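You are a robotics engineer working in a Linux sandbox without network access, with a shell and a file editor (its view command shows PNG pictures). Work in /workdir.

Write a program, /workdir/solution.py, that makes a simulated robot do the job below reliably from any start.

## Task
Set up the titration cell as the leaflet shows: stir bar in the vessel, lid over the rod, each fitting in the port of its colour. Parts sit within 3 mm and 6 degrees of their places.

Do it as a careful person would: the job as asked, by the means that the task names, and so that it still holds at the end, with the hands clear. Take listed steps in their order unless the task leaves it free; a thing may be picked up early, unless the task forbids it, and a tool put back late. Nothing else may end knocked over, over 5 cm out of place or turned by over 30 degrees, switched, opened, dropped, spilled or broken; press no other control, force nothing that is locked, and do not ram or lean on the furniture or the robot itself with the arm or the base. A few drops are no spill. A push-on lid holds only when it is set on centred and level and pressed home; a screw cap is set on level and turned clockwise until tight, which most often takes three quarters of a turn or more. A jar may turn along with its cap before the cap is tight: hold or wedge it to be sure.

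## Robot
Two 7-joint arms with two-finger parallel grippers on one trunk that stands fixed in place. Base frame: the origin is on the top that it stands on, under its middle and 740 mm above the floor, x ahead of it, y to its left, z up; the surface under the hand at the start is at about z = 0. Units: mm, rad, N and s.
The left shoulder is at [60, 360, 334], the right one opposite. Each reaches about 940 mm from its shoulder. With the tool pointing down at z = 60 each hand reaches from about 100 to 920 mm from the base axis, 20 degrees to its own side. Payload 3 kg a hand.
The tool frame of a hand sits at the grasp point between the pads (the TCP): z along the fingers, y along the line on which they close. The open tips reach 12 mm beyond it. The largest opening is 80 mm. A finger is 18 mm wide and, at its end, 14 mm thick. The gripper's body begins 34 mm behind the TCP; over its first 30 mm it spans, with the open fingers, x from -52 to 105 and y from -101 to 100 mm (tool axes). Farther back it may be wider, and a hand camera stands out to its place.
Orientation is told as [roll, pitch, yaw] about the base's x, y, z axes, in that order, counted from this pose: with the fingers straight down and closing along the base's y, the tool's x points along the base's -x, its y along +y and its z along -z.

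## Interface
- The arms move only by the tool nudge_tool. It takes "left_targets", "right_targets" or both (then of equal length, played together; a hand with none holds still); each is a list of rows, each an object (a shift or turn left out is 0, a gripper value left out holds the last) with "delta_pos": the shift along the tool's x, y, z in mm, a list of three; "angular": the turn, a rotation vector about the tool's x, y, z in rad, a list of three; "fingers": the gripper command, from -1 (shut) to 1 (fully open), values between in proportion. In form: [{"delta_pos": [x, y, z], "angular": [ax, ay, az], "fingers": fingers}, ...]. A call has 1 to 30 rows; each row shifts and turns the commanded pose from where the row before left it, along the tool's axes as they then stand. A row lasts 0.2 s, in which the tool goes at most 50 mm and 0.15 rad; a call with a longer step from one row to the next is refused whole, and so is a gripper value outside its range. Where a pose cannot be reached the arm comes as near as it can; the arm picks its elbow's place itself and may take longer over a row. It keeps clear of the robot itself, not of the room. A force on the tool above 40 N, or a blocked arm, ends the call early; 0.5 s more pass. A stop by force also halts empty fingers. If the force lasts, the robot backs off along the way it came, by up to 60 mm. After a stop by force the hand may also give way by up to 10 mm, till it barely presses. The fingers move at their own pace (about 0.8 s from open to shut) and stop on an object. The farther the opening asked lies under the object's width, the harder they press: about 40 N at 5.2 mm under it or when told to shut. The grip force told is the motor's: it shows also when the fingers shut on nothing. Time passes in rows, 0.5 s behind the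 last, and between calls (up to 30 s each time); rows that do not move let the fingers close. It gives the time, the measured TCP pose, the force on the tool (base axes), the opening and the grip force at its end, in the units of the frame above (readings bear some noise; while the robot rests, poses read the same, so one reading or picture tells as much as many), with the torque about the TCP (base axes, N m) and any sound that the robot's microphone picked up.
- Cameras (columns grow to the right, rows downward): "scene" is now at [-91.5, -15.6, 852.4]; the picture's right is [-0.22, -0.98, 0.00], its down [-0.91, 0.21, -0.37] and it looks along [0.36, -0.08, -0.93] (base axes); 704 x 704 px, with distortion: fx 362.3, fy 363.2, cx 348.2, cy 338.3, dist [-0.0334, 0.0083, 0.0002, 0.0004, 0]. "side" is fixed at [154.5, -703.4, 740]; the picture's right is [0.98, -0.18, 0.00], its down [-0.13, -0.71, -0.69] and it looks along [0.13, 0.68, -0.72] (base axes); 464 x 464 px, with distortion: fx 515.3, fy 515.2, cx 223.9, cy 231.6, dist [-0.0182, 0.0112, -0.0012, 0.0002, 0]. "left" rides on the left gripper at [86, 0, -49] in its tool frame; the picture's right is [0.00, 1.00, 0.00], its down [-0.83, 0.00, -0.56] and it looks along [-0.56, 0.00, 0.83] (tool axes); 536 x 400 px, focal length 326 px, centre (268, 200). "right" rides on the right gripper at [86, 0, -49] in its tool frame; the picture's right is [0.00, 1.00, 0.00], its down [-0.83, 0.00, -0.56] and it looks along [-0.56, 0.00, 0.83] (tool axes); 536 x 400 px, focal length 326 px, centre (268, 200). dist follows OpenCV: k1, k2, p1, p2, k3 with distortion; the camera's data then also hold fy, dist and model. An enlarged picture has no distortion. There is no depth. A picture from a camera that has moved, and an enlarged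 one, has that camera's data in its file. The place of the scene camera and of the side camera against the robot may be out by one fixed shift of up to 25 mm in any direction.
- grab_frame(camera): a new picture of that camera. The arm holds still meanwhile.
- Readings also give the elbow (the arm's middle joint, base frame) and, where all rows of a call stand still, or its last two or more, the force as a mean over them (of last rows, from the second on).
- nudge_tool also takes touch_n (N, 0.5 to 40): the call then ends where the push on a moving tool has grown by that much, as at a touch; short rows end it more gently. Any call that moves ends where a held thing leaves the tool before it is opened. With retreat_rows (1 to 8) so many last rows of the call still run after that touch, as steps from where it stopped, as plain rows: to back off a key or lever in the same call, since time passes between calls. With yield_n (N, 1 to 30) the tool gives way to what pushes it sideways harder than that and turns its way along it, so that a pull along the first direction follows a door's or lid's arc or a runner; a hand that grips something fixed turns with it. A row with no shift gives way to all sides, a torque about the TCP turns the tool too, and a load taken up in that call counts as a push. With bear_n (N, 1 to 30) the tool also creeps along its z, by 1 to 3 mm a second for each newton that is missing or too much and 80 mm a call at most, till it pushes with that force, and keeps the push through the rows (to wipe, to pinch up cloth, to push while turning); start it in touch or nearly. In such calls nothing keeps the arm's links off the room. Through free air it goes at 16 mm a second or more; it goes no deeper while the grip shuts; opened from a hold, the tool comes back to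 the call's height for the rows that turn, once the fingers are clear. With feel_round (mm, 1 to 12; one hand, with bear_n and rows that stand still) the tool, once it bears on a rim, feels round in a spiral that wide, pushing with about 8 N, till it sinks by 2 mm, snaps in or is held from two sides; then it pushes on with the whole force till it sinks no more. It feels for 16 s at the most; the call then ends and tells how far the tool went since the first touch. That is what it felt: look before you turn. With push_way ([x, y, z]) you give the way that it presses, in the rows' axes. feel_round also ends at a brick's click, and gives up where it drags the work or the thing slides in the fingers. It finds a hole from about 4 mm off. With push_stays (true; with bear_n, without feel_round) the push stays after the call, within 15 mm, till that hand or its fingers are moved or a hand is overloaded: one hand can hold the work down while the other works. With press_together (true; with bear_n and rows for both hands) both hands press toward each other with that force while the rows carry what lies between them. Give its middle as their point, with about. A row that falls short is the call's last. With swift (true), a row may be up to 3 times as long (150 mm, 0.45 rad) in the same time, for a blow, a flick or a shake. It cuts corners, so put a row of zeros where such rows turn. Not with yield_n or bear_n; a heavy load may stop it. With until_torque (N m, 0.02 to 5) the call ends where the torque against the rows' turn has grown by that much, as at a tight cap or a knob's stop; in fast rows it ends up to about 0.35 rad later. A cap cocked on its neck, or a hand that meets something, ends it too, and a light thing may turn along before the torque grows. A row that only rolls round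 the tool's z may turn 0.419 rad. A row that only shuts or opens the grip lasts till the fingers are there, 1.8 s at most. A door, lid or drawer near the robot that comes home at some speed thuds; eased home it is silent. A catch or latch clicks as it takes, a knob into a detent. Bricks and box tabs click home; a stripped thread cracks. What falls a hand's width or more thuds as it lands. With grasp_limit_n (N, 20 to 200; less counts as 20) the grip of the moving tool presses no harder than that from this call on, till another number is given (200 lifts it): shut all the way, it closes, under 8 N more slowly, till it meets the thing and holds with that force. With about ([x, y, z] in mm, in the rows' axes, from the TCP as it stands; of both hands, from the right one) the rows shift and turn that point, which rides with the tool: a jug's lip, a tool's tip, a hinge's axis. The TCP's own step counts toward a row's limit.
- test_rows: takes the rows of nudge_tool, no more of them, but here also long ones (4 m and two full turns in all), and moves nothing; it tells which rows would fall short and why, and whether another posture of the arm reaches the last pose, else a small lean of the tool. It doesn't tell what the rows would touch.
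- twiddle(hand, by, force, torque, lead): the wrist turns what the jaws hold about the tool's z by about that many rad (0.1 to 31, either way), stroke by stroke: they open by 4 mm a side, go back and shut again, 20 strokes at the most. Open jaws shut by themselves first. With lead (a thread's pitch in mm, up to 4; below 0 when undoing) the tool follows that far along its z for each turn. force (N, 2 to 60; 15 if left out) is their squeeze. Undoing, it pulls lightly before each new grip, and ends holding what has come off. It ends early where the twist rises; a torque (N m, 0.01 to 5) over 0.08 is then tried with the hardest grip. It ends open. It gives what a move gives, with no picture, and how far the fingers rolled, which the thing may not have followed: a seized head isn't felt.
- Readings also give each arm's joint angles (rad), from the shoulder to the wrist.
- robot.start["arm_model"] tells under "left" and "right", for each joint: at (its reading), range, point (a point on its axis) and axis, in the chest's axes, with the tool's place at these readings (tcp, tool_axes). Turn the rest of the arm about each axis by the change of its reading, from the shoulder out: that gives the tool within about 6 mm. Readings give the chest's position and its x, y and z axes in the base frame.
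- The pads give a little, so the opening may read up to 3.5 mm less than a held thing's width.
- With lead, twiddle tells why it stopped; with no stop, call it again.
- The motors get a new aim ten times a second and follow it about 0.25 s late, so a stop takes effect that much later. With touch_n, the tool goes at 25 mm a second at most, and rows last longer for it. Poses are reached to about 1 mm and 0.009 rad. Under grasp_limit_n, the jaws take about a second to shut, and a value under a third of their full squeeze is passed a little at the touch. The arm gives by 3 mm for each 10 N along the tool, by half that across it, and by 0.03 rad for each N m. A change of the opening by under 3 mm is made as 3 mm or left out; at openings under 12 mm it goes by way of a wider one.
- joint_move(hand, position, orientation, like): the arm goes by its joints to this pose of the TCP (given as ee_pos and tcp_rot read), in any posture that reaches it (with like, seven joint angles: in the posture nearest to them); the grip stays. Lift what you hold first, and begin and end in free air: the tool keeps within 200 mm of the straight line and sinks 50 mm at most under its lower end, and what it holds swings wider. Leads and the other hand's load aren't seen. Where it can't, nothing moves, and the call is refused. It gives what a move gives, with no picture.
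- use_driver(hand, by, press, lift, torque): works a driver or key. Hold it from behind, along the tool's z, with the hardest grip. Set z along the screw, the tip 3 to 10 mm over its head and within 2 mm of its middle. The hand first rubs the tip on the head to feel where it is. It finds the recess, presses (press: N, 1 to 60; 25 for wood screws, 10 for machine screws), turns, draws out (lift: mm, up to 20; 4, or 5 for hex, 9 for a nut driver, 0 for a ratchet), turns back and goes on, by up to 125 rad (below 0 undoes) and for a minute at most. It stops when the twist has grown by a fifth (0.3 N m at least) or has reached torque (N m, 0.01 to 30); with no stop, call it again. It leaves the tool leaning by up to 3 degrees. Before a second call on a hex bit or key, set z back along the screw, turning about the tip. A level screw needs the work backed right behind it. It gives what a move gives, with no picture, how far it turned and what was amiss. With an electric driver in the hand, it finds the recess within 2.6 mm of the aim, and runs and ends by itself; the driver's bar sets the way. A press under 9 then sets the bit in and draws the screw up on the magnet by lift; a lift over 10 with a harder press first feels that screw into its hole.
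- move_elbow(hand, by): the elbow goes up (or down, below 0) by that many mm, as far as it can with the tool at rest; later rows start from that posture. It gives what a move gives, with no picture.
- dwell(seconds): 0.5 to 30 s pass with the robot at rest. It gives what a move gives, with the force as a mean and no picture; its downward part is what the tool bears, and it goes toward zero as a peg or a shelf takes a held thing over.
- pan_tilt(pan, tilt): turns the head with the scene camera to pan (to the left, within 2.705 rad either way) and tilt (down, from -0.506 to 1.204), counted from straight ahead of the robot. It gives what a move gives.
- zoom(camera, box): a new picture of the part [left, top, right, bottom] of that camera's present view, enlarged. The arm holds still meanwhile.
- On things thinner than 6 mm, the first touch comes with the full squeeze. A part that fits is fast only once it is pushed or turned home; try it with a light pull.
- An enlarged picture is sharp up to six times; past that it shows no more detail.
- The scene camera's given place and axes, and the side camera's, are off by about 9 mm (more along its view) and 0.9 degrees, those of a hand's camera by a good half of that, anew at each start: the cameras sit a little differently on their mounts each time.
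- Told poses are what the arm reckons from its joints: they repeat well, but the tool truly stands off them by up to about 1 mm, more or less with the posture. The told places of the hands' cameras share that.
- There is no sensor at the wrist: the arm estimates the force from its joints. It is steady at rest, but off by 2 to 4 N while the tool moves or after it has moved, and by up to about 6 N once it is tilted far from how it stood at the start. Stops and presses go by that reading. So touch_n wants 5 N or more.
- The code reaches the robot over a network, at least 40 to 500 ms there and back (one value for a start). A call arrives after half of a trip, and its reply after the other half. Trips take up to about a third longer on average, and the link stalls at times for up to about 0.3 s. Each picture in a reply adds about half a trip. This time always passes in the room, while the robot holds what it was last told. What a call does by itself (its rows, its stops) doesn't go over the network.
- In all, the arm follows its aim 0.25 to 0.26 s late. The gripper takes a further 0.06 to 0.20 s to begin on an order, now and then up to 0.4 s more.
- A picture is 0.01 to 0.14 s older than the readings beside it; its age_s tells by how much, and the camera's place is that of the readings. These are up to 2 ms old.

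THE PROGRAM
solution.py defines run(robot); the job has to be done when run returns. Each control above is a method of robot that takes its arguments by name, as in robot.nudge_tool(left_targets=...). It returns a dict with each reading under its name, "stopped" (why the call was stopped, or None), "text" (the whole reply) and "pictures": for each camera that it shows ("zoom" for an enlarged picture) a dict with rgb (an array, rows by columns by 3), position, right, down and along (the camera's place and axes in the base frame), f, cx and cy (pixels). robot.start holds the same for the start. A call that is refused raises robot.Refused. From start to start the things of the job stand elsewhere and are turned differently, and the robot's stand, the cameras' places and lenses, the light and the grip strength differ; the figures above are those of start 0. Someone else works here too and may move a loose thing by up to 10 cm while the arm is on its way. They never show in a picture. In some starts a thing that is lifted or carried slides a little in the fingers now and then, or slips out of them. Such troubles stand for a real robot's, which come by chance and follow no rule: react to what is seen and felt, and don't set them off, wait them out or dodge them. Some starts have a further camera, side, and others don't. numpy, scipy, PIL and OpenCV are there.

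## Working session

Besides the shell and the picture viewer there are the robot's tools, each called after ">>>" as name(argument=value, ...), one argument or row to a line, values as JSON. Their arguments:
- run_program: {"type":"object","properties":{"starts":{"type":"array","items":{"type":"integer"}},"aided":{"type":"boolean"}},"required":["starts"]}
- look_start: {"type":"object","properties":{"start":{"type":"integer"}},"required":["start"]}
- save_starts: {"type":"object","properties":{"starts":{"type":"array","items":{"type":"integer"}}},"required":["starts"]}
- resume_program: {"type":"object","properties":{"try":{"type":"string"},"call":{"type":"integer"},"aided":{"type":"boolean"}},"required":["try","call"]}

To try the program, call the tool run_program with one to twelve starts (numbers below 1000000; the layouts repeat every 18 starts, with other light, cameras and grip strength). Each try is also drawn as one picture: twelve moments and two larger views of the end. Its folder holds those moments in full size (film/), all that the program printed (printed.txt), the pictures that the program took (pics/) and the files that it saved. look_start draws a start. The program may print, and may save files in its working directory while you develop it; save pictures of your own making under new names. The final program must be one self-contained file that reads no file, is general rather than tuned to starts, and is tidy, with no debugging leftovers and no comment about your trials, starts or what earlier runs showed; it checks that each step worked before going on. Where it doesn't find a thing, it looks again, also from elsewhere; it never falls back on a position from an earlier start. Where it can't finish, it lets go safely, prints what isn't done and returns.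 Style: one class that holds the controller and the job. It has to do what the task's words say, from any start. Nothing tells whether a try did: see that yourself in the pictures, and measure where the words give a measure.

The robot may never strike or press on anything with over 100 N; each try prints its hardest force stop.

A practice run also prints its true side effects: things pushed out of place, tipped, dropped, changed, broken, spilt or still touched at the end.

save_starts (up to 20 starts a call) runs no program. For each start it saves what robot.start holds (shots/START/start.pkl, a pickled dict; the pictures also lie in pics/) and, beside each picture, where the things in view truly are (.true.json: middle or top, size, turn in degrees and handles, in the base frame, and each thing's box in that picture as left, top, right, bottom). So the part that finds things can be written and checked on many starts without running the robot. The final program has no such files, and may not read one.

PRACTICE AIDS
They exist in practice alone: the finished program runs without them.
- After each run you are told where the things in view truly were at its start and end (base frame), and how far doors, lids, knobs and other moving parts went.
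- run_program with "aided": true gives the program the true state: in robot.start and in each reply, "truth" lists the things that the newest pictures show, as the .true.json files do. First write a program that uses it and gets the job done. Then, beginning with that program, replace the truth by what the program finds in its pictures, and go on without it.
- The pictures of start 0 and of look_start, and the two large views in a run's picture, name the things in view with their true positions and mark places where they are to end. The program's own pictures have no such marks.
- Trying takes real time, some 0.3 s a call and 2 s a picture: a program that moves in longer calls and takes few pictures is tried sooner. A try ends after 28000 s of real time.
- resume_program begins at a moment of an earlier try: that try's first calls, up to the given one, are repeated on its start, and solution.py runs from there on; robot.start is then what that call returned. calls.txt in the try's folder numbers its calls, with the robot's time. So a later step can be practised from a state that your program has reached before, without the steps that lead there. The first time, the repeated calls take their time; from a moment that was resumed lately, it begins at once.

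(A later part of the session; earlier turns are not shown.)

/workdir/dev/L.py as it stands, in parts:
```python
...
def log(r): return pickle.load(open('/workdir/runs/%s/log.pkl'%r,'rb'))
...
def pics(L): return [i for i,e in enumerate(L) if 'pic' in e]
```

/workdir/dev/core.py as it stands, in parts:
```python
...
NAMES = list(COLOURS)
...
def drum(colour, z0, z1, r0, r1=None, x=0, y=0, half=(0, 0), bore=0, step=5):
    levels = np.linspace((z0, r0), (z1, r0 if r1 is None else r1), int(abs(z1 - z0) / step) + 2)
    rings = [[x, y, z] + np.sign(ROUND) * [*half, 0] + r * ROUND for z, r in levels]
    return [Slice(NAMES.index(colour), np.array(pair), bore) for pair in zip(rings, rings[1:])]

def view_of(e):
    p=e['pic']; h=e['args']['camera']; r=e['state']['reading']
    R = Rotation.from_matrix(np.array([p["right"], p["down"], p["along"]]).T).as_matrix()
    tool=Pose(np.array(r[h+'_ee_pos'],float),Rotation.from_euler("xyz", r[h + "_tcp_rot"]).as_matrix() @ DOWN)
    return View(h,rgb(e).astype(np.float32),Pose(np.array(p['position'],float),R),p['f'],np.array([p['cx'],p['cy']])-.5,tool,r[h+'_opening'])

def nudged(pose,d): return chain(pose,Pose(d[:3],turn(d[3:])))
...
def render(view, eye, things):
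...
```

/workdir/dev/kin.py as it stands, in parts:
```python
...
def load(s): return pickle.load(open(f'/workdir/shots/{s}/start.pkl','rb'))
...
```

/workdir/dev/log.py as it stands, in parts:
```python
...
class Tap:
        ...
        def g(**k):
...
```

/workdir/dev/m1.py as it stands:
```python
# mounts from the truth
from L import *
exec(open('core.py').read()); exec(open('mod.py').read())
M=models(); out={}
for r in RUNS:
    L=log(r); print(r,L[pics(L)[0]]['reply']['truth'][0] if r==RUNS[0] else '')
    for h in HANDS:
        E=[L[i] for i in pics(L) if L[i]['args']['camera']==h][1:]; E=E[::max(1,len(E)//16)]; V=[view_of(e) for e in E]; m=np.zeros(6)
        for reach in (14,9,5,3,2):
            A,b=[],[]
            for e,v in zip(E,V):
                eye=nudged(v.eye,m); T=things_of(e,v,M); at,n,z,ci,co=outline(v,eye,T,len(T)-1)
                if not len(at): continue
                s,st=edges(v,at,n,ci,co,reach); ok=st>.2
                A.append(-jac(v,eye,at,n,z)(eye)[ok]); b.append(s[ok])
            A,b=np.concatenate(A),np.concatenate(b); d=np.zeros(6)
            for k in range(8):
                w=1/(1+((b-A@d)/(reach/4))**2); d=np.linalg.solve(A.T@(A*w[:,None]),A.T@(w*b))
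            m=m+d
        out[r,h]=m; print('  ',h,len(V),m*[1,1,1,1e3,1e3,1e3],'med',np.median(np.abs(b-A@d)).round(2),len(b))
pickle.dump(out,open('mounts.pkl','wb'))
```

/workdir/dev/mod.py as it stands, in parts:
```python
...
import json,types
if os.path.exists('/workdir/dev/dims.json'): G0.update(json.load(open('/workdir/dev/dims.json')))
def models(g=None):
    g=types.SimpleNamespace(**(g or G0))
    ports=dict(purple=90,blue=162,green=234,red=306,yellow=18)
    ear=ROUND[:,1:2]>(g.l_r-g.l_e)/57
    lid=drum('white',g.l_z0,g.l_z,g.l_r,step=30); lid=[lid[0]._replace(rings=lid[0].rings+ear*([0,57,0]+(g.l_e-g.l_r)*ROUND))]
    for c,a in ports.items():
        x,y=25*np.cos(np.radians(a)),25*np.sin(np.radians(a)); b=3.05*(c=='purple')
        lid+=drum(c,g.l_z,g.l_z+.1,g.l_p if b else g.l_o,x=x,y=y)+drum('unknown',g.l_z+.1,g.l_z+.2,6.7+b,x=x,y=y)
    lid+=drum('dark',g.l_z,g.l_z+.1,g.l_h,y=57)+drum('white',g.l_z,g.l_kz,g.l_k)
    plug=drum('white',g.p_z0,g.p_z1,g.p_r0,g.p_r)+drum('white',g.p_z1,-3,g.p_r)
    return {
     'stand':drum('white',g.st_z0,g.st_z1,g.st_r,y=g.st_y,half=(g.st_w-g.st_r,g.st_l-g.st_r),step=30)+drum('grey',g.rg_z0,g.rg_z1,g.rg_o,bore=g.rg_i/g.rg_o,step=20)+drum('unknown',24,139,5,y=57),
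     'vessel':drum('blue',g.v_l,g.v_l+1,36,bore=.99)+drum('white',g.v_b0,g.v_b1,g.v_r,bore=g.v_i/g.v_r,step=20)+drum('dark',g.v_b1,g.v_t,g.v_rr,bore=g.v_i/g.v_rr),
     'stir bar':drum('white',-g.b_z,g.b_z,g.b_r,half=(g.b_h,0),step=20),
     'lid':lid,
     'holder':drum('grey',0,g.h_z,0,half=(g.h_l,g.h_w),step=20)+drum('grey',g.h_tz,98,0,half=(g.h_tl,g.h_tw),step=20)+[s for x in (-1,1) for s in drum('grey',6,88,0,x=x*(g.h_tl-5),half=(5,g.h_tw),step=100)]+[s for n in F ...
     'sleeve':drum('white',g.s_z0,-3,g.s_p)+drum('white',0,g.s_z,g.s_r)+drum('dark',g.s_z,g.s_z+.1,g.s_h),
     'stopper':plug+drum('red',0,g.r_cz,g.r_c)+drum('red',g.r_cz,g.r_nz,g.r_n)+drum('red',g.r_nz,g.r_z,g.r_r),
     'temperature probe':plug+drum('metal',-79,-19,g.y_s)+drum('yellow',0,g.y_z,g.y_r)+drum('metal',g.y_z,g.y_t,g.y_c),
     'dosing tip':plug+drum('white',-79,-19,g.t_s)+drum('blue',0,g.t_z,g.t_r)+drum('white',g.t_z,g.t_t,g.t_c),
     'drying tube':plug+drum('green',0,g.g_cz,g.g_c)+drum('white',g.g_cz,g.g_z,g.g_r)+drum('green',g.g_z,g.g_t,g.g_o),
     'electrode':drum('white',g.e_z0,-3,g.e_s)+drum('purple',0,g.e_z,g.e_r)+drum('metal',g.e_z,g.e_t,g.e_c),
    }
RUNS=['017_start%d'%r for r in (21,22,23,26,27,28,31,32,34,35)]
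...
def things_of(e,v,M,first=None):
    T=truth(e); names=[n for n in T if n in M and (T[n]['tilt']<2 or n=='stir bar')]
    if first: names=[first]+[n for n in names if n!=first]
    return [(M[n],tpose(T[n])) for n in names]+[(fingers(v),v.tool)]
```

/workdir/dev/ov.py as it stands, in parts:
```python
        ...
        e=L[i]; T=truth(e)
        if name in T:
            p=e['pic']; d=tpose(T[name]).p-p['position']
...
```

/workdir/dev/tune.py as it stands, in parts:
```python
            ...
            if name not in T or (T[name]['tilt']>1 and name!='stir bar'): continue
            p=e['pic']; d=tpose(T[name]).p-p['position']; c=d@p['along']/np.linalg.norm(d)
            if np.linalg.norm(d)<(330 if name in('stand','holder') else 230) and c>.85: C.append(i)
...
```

View /workdir/v/a.png

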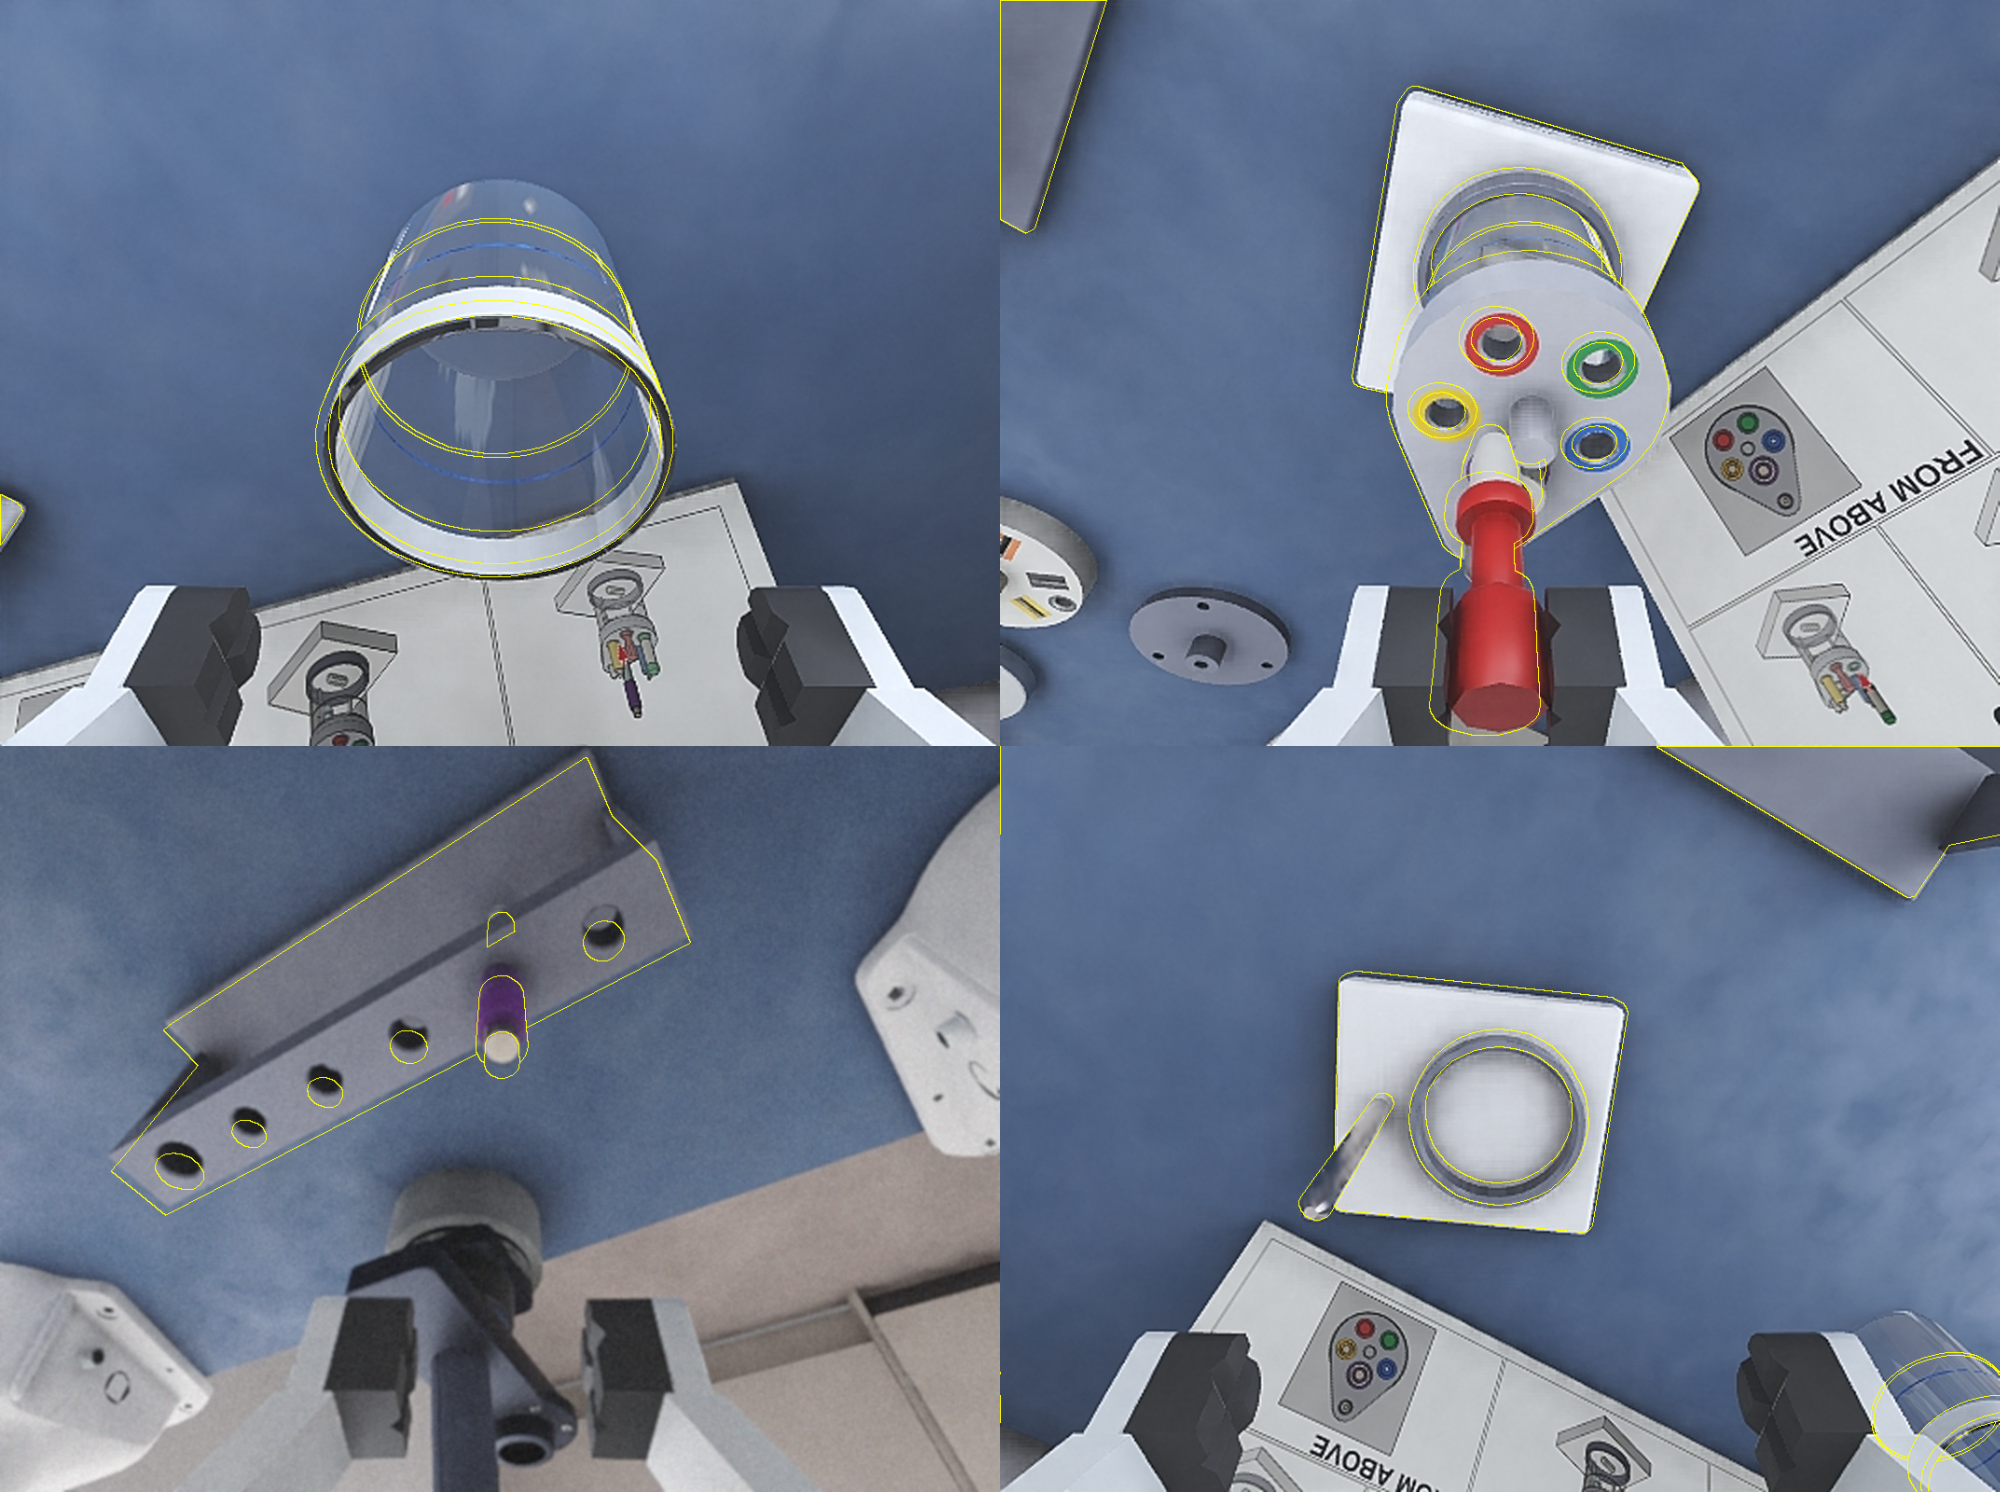

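```bash
cd /workdir/dev && sed -i "s/if name in T:/if name in T and not (name in('vessel','stir bar') and 'lid' in e['state']['done']):/" ov.py && python3 ov.py vessel 1 260
```

```text
(no output)
```

View /workdir/v/a.png

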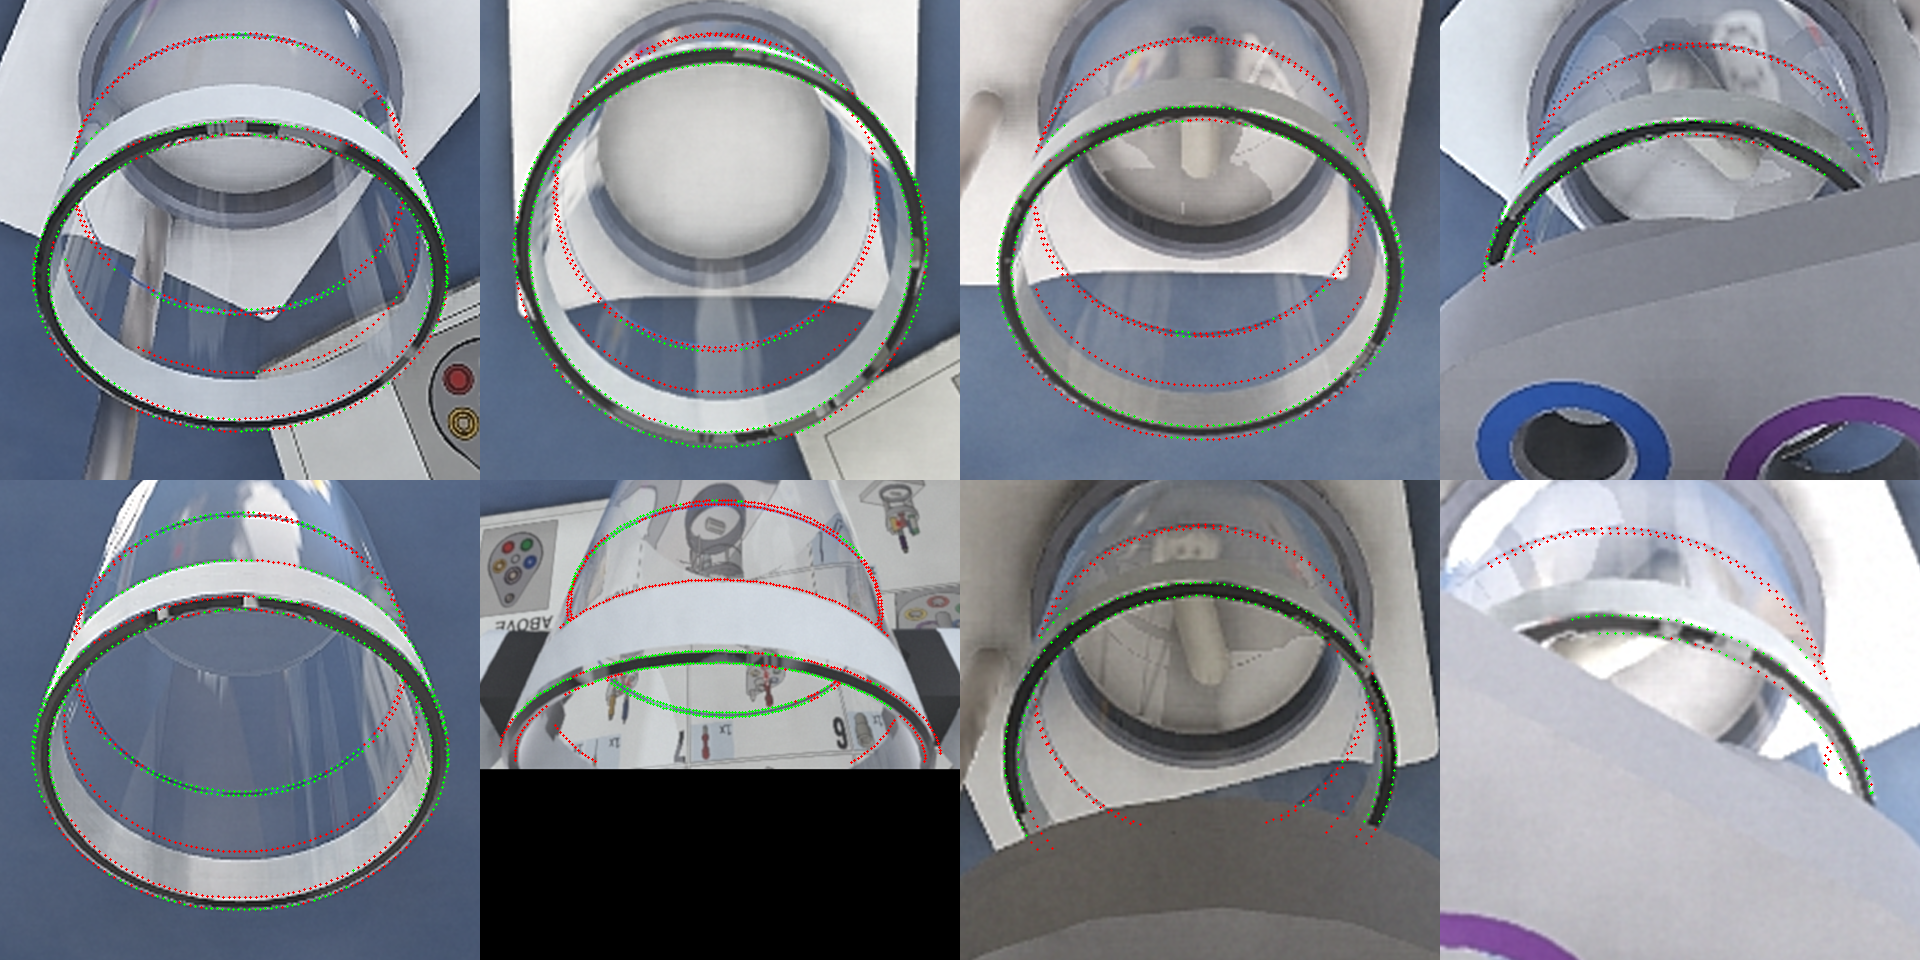

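```bash
cd /workdir/dev && tail -3 ta.txt; python3 - <<'E'
s=open('mod.py').read()
a=s.index("     'vessel'"); b=s.index("     'stir bar'")
s=s[:a]+"     'vessel':drum('blue',g.v_l,g.v_l+1,36,bore=1)+drum('white',g.v_b0,g.v_t,g.v_r,bore=1,step=20)+drum('dark',g.v_t,g.v_t+.1,g.v_rr,bore=g.v_i/g.v_rr),\n"+s[b:]
open('mod.py','w').write(s)
E
python3 ov.py lid 1 230; cp ../v/a.png ../v/b.png;  python3 ov.py stand 3 300; python3 -c "
import cv2,numpy as np
cv2.imwrite('../v/a.png',cv2.resize(np.vstack([cv2.imread('../v/b.png'),cv2.imread('../v/a.png')]),None,fx=.9,fy=.9,interpolation=cv2.INTER_AREA))"
```

```text
stand (np.float64(14.84), np.float64(0.35), array([-0.15,  0.13, -0.08]), array([0.79, 0.6 , 0.21]))
stand (np.float64(14.93), np.float64(0.34), array([-0.16,  0.13, -0.07]), array([0.8 , 0.6 , 0.21]))
stand (np.float64(14.45), np.float64(0.31), array([-0.16,  0.13, -0.02]), array([0.8 , 0.59, 0.19])) {'st_z0': (4, 3.8), 'st_z1': (23, 21.7), 'st_r': (5, 4.7), 'st_w': (60, 60), 'st_l': (67.5, 67.5), 'st_y': (12.5, 12.5), 'rg_z0': (24, 24.7), 'rg_z1': (37.5, 37.5), 'rg_o': (42.05, 42.05), 'rg_i': (36.5, 36.5)}
```

View /workdir/v/a.png

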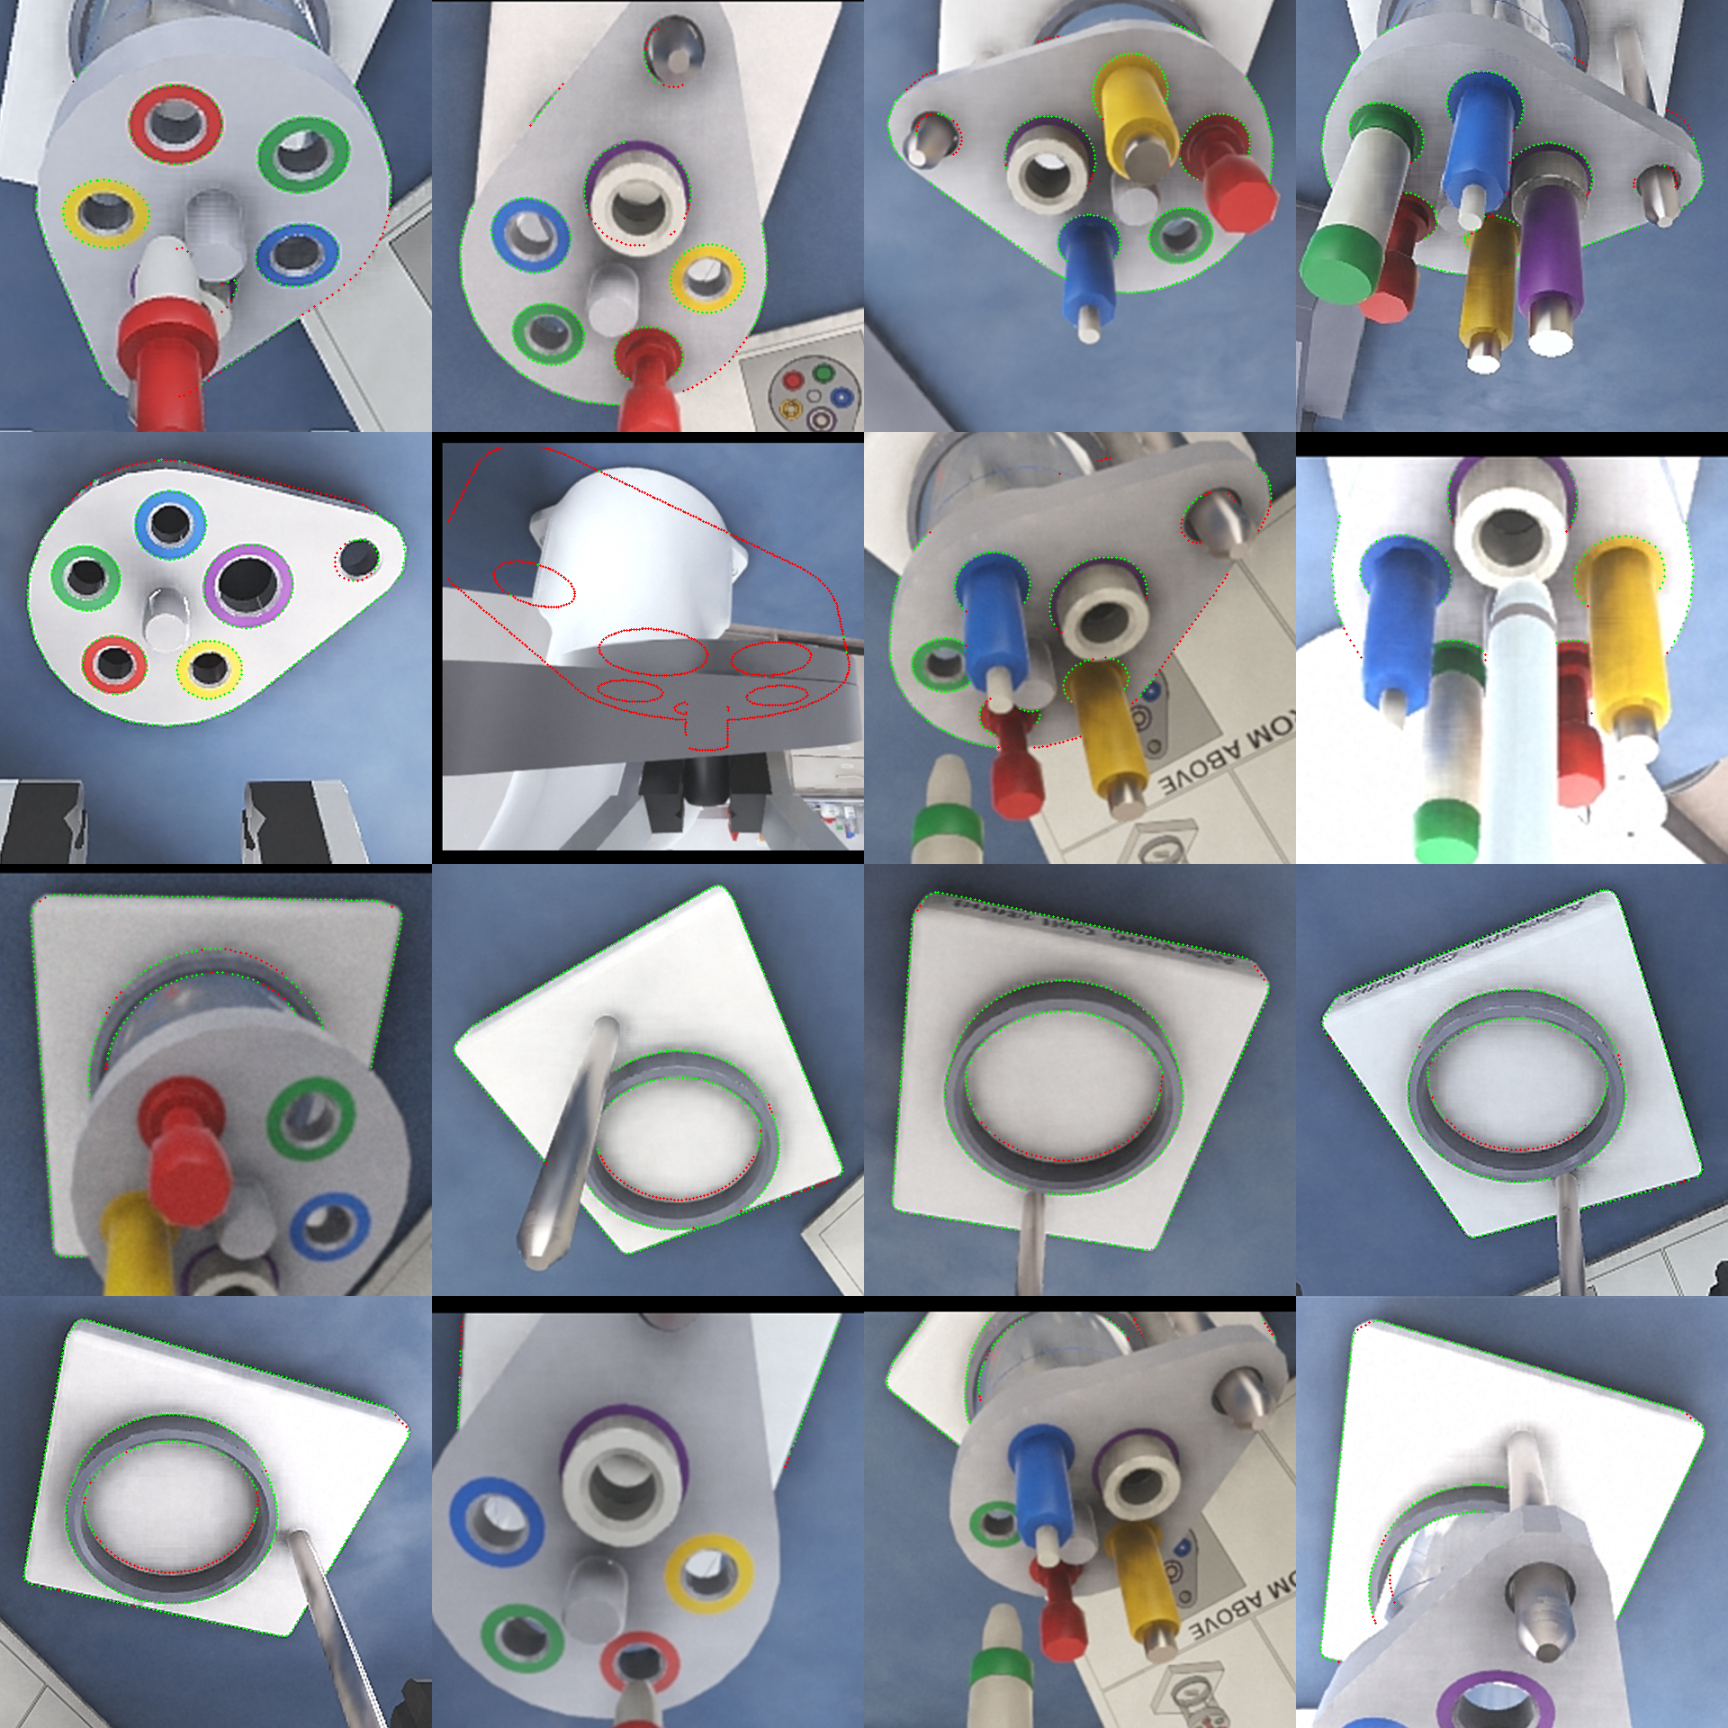

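```bash
cd /workdir/dev && python3 - <<'E'
import json
s=open('mod.py').read()
s=s.replace("l_z0=0,","l_y=58,l_ey=58,rg_zi=39,l_z0=0,").replace("/57\n","/g.l_ey\n").replace("[0,57,0]","[0,g.l_ey,0]").replace("g.l_h,y=57","g.l_h,y=g.l_y")
s=s.replace("drum('grey',g.rg_z0,g.rg_z1,g.rg_o,bore=g.rg_i/g.rg_o,step=20)","drum('grey',g.rg_z0,g.rg_z1,g.rg_o,bore=39/g.rg_o,step=20)+drum('grey',g.rg_z0,g.rg_zi,39.5,bore=g.rg_i/39.5,step=20)")
open('mod.py','w').write(s)
g=json.load(open('dims.json')); g.update(l_e=13,l_h=5.8,rg_i=37.3,st_z1=22,v_b0=72.5,v_r=36.2); json.dump(g,open('dims.json','w'))
s=open('tune.py').read()
s=s.replace("            p=e['pic']; d=","            if name in('vessel','stand') and 'lid' in e['state']['done'] or name=='stir bar' and name in e['state']['done']: continue\n            if name=='lid' and 'stopper' in e['state']['done']: continue\n            p=e['pic']; d=")
open('tune.py','w').write(s)
E
export OMP_NUM_THREADS=1 OPENBLAS_NUM_THREADS=1; python3 m1.py | grep med | awk '{print $(NF-1)}' | xargs; (timeout 500 python3 tune.py 'vessel,stir bar,holder' a > ta.txt 2>&1 &) ; timeout 500 python3 tune.py 'lid,stand' b > tb.txt 2>&1; sleep 20; grep '{' ta.txt tb.txt | sed 's/np.float64//g'
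```

```text
0.56 1.11 0.71 1.41 1.07 1.26 0.58 0.85 0.79 0.83 0.57 1.35 0.58 1.34 0.51 0.86 0.63 0.96 0.55 1.69
ta.txt:vessel ((33.94), (1.11), array([ 0.16,  0.02, -0.03]), array([0.63, 0.47, 0.28])) {'v_l': (50.7, 51.7), 'v_b0': (72.5, 72.5), 'v_b1': (84.5, 84.5), 'v_r': (36.2, 35.7), 'v_i': (33.5, 33.5), 'v_t': (85, 85.2), 'v_rr': (36, 36)}
ta.txt:stir bar ((24.11), (0.67), array([ 0.03, -0.16,  0.06]), array([0.51, 0.69, 0.34])) {'b_r': (5.3, 5.3), 'b_h': (9.5, 9.5), 'b_z': (3, 3)}
ta.txt:holder ((14.24), (0.32), array([ 0.11, -0.05, -0.11]), array([0.43, 0.62, 0.12])) {'h_w': (40, 39.8), 'h_l': (125, 124.2), 'h_z': (8, 7.7), 'h_tw': (17.3, 17.3), 'h_tl': (125, 125), 'h_tz': (85, 79.3), 'h_h': (7.2, 7.2), 'h_s': (9.8, 9.8)}
tb.txt:lid ((23.22), (0.37), array([-0.49, -0.24, -0.03]), array([1.03, 0.73, 0.4 ])) {'l_y': (58, 59.0), 'l_ey': (58, 58), 'l_z0': (1.7, 1.1), 'l_z': (19, 19.3), 'l_r': (41, 41), 'l_e': (13, 13), 'l_o': (10.05, 10.05), 'l_p': (13.1, 13.1), 'l_h': (5.8, 5.8), 'l_k': (6, 6.3), 'l_kz': (37, 36.7)}
tb.txt:stand ((17.56), (0.33), array([-0.3 ,  0.14,  0.05]), array([0.87, 0.7 , 0.21])) {'st_z0': (4, 5.3), 'st_z1': (22, 21.5), 'st_r': (5, 5), 'st_w': (60, 60), 'st_l': (67.5, 67.5), 'st_y': (12.5, 12.5), 'rg_z0': (24, 24.6), 'rg_z1': (37.5, 37.5), 'rg_o': (42.05, 42.05), 'rg_i': (37.3, 36.5), 'rg_zi': (39, 37.1)}
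```

```bash
cd /workdir/dev && cat > st.py <<'E'
from L import *
exec(open('core.py').read()); exec(open('mod.py').read())
M=models(); MT=pickle.load(open('mounts.pkl','rb')); S={}; TB=[]
def feat(rgb):
    r,g,b=np.log(cv2.GaussianBlur(rgb,(0,0),.7)+10).transpose(2,0,1); return np.dstack([b-r,g-(r+b)/2,(r+g+b)/3])
for r in RUNS:
    L=log(r)
    for i in pics(L)[::2]:
        e=L[i]; v=view_of(e); eye=nudged(v.eye,MT[r,v.hand]); T=things_of(e,v,M); names=[n for t in T for n in M if M[n] is t[0]]+['fingers']
        im,h,ow,co=render(v,eye,T); key=np.float32((ow*20+co)[im][::2,::2]); k=np.ones((3,3),np.uint8); inner=cv2.erode(key,k)==cv2.dilate(key,k)
        F=feat(v.rgb); tb=(F[...,0]>.4)&(F[...,0]<.9)&(np.abs(F[...,1])<.15)
        if tb.mean()<.05: continue
        t=np.median(F[tb],0); TB.append(t); F=F-t
        S.setdefault('table',[]).append(F[tb][::300])
        for kk in np.unique(key[inner]):
            if kk<0: continue
            p=F[inner&(key==kk)]; S.setdefault((NAMES[int(kk)%20],names[int(kk)//20]),[]).append(p[np.random.randint(len(p),size=min(len(p),40))])
    print(r,np.mean(TB[-20:],0),np.std(TB[-20:],0))
for k in sorted(S,key=str):
    if k[0]!='unknown': p=np.concatenate(S[k]); print('%-36s'%str(k),' | '.join(' '.join('%5.2f'%x for x in c) for c in np.percentile(p,[5,25,50,75,95],axis=0).T))
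E
python3 st.py
```

```text
017_start21 [ 0.42 -0.03  4.71] [0.01 0.   0.13]
017_start22 [ 0.42 -0.03  4.74] [0.01 0.01 0.14]
017_start23 [ 0.42 -0.03  4.74] [0.01 0.01 0.14]
017_start26 [ 0.41 -0.04  4.78] [0.   0.   0.07]
017_start27 [ 0.42 -0.03  4.77] [0.   0.01 0.05]
017_start28 [ 0.42 -0.04  4.79] [0.01 0.01 0.09]
017_start31 [ 0.42 -0.04  4.79] [0.01 0.01 0.09]
017_start32 [ 0.42 -0.04  4.84] [0.01 0.01 0.13]
017_start34 [ 0.42 -0.04  4.84] [0.01 0.01 0.13]
017_start35 [ 0.42 -0.04  4.84] [0.01 0.01 0.13]
('blue', 'dosing tip')                0.05  0.37  0.56  0.66  0.75 | -0.07 -0.05 -0.02  0.02  0.08 | -0.50 -0.29 -0.13  0.00  0.16
('blue', 'lid')                      -0.24  0.14  0.35  0.48  0.60 | -0.07 -0.04 -0.01  0.01  0.06 | -0.49 -0.12  0.03  0.19  0.41
('blue', 'vessel')                   -0.42 -0.39 -0.27 -0.01  0.19 | -0.03 -0.01  0.01  0.03  0.04 | -0.06  0.09  0.41  0.53  0.57
('dark', 'holder')                   -0.33 -0.29 -0.28 -0.27 -0.24 | -0.02 -0.01 -0.01  0.00  0.02 | -0.88 -0.72 -0.42 -0.01  0.17
('dark', 'lid')                      -0.41 -0.36 -0.33 -0.28 -0.21 | -0.02  0.00  0.01  0.02  0.03 | -0.93 -0.68 -0.49 -0.25  0.35
('dark', 'sleeve')                   -0.48 -0.46 -0.44 -0.42 -0.33 | -0.00  0.03  0.04  0.05  0.06 | -0.86 -0.66 -0.47 -0.25  0.37
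('dark', 'vessel')                   -0.40 -0.37 -0.34 -0.28 -0.16 | -0.00  0.01  0.02  0.03  0.04 | -0.67 -0.45 -0.11  0.17  0.54
('green', 'drying tube')             -0.32 -0.23 -0.16 -0.11 -0.06 |  0.23  0.44  0.57  0.66  0.73 | -0.74 -0.44 -0.16 -0.04  0.17
('green', 'lid')                     -0.35 -0.29 -0.23 -0.19 -0.12 |  0.04  0.29  0.45  0.53  0.65 | -0.45 -0.18 -0.00  0.18  0.45
('grey', 'holder')                   -0.31 -0.29 -0.28 -0.25 -0.20 | -0.02 -0.01 -0.01 -0.00  0.01 | -0.34  0.01  0.12  0.21  0.34
('grey', 'stand')                    -0.37 -0.32 -0.29 -0.27 -0.24 | -0.02 -0.01 -0.00  0.01  0.02 | -0.34 -0.08  0.11  0.24  0.42
('metal', 'electrode')               -0.56 -0.53 -0.49 -0.40 -0.26 | -0.33 -0.01  0.03  0.04  0.05 | -0.47 -0.20  0.20  0.45  0.69
('metal', 'temperature probe')       -1.19 -0.57 -0.52 -0.41 -0.22 | -0.02  0.02  0.04  0.05  0.22 | -0.39 -0.17  0.07  0.35  0.70
('purple', 'electrode')              -0.28 -0.23 -0.22 -0.20 -0.17 | -0.64 -0.58 -0.50 -0.39 -0.18 | -0.46 -0.23 -0.10  0.05  0.21
('purple', 'lid')                    -0.37 -0.31 -0.27 -0.25 -0.22 | -0.50 -0.41 -0.31 -0.20 -0.03 | -0.64 -0.29  0.04  0.27  0.41
('red', 'lid')                       -1.45 -1.25 -1.07 -0.85 -0.43 | -0.46 -0.38 -0.30 -0.20 -0.00 | -0.65 -0.29 -0.05  0.21  0.48
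('red', 'stopper')                   -1.50 -1.41 -1.30 -1.14 -0.78 | -0.50 -0.45 -0.41 -0.34 -0.19 | -0.64 -0.38 -0.20 -0.05  0.15
('white', 'dosing tip')              -0.45 -0.43 -0.40 -0.33  0.08 | -0.03  0.02  0.03  0.04  0.05 | -0.15  0.13  0.39  0.58  0.68
('white', 'drying tube')             -0.48 -0.46 -0.45 -0.43 -0.37 |  0.03  0.04  0.04  0.05  0.08 | -0.08  0.26  0.42  0.55  0.68
('white', 'electrode')               -0.40 -0.33 -0.30 -0.27 -0.23 | -0.00  0.03  0.04  0.05  0.06 | -0.14  0.10  0.30  0.53  0.68
('white', 'lid')                     -0.41 -0.38 -0.36 -0.34 -0.25 | -0.01  0.01  0.02  0.03  0.03 | -0.21  0.25  0.46  0.58  0.72
('white', 'sleeve')                  -0.49 -0.45 -0.44 -0.42 -0.38 |  0.00  0.03  0.04  0.05  0.05 | -0.30  0.10  0.40  0.57  0.68
('white', 'stand')                   -0.42 -0.40 -0.38 -0.37 -0.33 |  0.01  0.02  0.03  0.04  0.04 |  0.15  0.46  0.62  0.69  0.77
('white', 'stir bar')                -0.46 -0.44 -0.41 -0.39 -0.31 |  0.01  0.03  0.04  0.04  0.05 | -0.34  0.17  0.36  0.51  0.74
('white', 'stopper')                 -0.59 -0.45 -0.42 -0.31 -0.30 | -0.03 -0.01  0.03  0.04  0.05 |  0.18  0.27  0.33  0.42  0.58
('white', 'temperature probe')       -0.82 -0.45 -0.43 -0.41 -0.19 | -0.00  0.03  0.04  0.04  0.16 |  0.04  0.31  0.51  0.60  0.73
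('white', 'vessel')                  -0.40 -0.36 -0.35 -0.33 -0.27 |  0.01  0.02  0.03  0.04  0.04 | -0.08  0.35  0.47  0.62  0.72
('yellow', 'lid')                    -1.64 -1.43 -1.19 -0.98 -0.64 |  0.09  0.23  0.31  0.39  0.49 | -0.24  0.08  0.31  0.44  0.59
('yellow', 'temperature probe')      -1.78 -1.66 -1.49 -1.26 -0.89 |  0.14  0.28  0.40  0.49  0.59 | -0.39 -0.09  0.04  0.18  0.32
table                                -0.02 -0.01 -0.00  0.01  0.03 | -0.01 -0.00  0.00  0.00  0.01 | -0.17 -0.05 -0.00  0.04  0.13
```

```bash
cd /workdir/dev && sed -i 's/(F\[...,0\]>.4)&(F\[...,0\]<.9)/(F[...,0]>.24)\&(F[...,0]<.7)/' st.py && python3 st.py | grep -v "dosing\|probe\|metal\|sleeve"; cat > st2.py <<'E'
import pickle,numpy as np,cv2
for s in range(36):
    d=pickle.load(open('../shots/%d/start.pkl'%s,'rb')); o=[]
    for h in('left','right'):
        r,g,b=np.log(cv2.GaussianBlur(np.float32(d['pictures'][h]['rgb']),(0,0),1)+10).transpose(2,0,1); u=b-r; t=u>.24; w=(u<.24)&(g>5); w[:330]=0
        o+=['%.2f %.2f %.2f (%.2f) w %.2f %.2f'%(np.median(u[t]),np.median((g-(r+b)/2)[t]),np.median(g[t]),t.mean(),np.median(u[w]),np.median((g-(r+b)/2)[w])) if t.any() and w.any() else '-']
    if s%3==0: print(s,o)
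E
python3 st2.py
```

```text
017_start21 [ 0.38 -0.03  4.71] [0.03 0.   0.1 ]
017_start22 [ 0.33 -0.03  4.85] [0.01 0.01 0.09]
017_start23 [ 0.34 -0.02  4.91] [0.02 0.   0.09]
017_start26 [ 0.37 -0.03  4.86] [0.02 0.   0.05]
017_start27 [ 0.38 -0.03  4.81] [0.01 0.01 0.06]
017_start28 [ 0.4  -0.04  4.81] [0.02 0.01 0.09]
017_start31 [ 0.27 -0.01  4.85] [0.01 0.   0.12]
017_start32 [ 0.34 -0.02  5.19] [0.01 0.   0.05]
017_start34 [ 0.27 -0.05  4.6 ] [0.01 0.   0.16]
017_start35 [ 0.27 -0.02  4.82] [0.01 0.   0.06]
('blue', 'lid')                      -0.23  0.11  0.31  0.47  0.61 | -0.08 -0.05 -0.02  0.01  0.06 | -0.54 -0.15  0.02  0.19  0.44
('blue', 'vessel')                   -0.41 -0.33 -0.19  0.03  0.22 | -0.05 -0.02  0.00  0.02  0.04 | -0.14  0.05  0.23  0.42  0.59
('dark', 'holder')                   -0.29 -0.26 -0.25 -0.24 -0.21 | -0.02 -0.02 -0.01  0.00  0.02 | -0.99 -0.84 -0.63 -0.09  0.11
('dark', 'lid')                      -0.38 -0.33 -0.31 -0.27 -0.19 | -0.01  0.00  0.01  0.02  0.03 | -0.97 -0.69 -0.48 -0.17  0.36
('dark', 'vessel')                   -0.38 -0.34 -0.31 -0.25 -0.12 | -0.00  0.01  0.01  0.02  0.03 | -0.71 -0.44 -0.12  0.15  0.50
('green', 'drying tube')             -0.27 -0.20 -0.14 -0.09 -0.04 |  0.19  0.40  0.54  0.64  0.70 | -0.84 -0.51 -0.23 -0.07  0.15
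('green', 'lid')                     -0.33 -0.26 -0.20 -0.16 -0.10 |  0.07  0.29  0.42  0.51  0.63 | -0.51 -0.23 -0.05  0.16  0.39
('grey', 'holder')                   -0.28 -0.26 -0.24 -0.22 -0.16 | -0.03 -0.02 -0.01 -0.01  0.00 | -0.40 -0.07  0.06  0.16  0.28
('grey', 'stand')                    -0.34 -0.30 -0.27 -0.25 -0.21 | -0.02 -0.01 -0.00  0.00  0.02 | -0.40 -0.14  0.05  0.20  0.40
('purple', 'electrode')              -0.26 -0.21 -0.19 -0.16 -0.13 | -0.63 -0.56 -0.48 -0.35 -0.14 | -0.69 -0.39 -0.24 -0.06  0.12
('purple', 'lid')                    -0.35 -0.28 -0.24 -0.22 -0.18 | -0.51 -0.39 -0.29 -0.17 -0.00 | -0.67 -0.35 -0.08  0.17  0.40
('red', 'lid')                       -1.37 -1.16 -0.98 -0.80 -0.46 | -0.45 -0.36 -0.28 -0.20 -0.03 | -0.65 -0.35 -0.14  0.11  0.40
('red', 'stopper')                   -1.45 -1.35 -1.22 -1.07 -0.78 | -0.50 -0.45 -0.40 -0.33 -0.21 | -0.71 -0.47 -0.28 -0.09  0.12
('white', 'drying tube')             -0.46 -0.43 -0.41 -0.39 -0.34 |  0.02  0.03  0.04  0.05  0.07 | -0.17  0.14  0.28  0.44  0.60
('white', 'electrode')               -0.32 -0.28 -0.25 -0.22 -0.18 | -0.02  0.02  0.04  0.04  0.05 | -0.33 -0.07  0.10  0.29  0.60
('white', 'lid')                     -0.37 -0.34 -0.33 -0.30 -0.22 | -0.01  0.01  0.01  0.02  0.03 | -0.27  0.17  0.38  0.53  0.72
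('white', 'stand')                   -0.38 -0.36 -0.35 -0.33 -0.30 |  0.01  0.02  0.02  0.03  0.04 |  0.11  0.41  0.58  0.66  0.78
('white', 'stir bar')                -0.43 -0.40 -0.38 -0.36 -0.30 |  0.01  0.03  0.04  0.04  0.05 | -0.30  0.16  0.36  0.53  0.68
('white', 'stopper')                 -0.59 -0.42 -0.40 -0.28 -0.25 | -0.05 -0.02  0.03  0.04  0.04 | -0.01  0.12  0.26  0.37  0.53
('white', 'vessel')                  -0.36 -0.33 -0.31 -0.30 -0.26 |  0.01  0.02  0.03  0.03  0.04 | -0.01  0.27  0.42  0.56  0.70
('yellow', 'lid')                    -1.56 -1.32 -1.12 -0.90 -0.51 |  0.05  0.19  0.28  0.37  0.47 | -0.44  0.00  0.19  0.35  0.55
table                                -0.06 -0.02  0.00  0.02  0.05 | -0.01 -0.01  0.00  0.01  0.01 | -0.28 -0.08 -0.00  0.07  0.21
0 ['0.38 -0.02 4.75 (0.04) w 0.02 0.00', '0.33 -0.02 4.91 (0.43) w -0.03 0.01']
3 ['0.26 -0.02 4.32 (0.06) w -0.06 -0.00', '0.26 -0.03 4.57 (0.25) w -0.09 -0.01']
6 ['0.25 -0.03 4.48 (0.12) w -0.11 -0.01', '0.26 -0.03 4.33 (0.01) w -0.03 -0.01']
9 ['0.36 -0.04 4.56 (0.59) w -0.03 0.01', '0.37 -0.05 4.47 (0.24) w 0.00 -0.02']
12 ['0.25 -0.03 4.68 (0.07) w -0.14 0.00', '0.25 -0.03 4.73 (0.08) w -0.09 -0.01']
15 ['0.34 -0.04 4.53 (0.46) w -0.02 -0.01', '0.26 -0.05 4.46 (0.10) w -0.08 -0.02']
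18 ['0.38 -0.03 4.76 (0.04) w 0.01 -0.00', '0.34 -0.03 4.82 (0.44) w -0.03 -0.00']
21 ['0.33 -0.04 4.27 (0.18) w 0.00 -0.01', '0.44 -0.04 4.61 (0.37) w 0.06 -0.01']
24 ['0.32 -0.02 4.33 (0.29) w -0.01 0.00', '0.30 -0.02 4.47 (0.07) w -0.05 0.00']
27 ['0.36 -0.03 4.58 (0.41) w -0.00 0.00', '0.38 -0.04 4.54 (0.19) w 0.02 -0.02']
30 ['0.32 -0.03 4.62 (0.28) w -0.04 -0.01', '0.32 -0.02 4.58 (0.20) w -0.04 -0.00']
33 ['0.27 -0.01 4.55 (0.36) w -0.09 0.01', '-']
```

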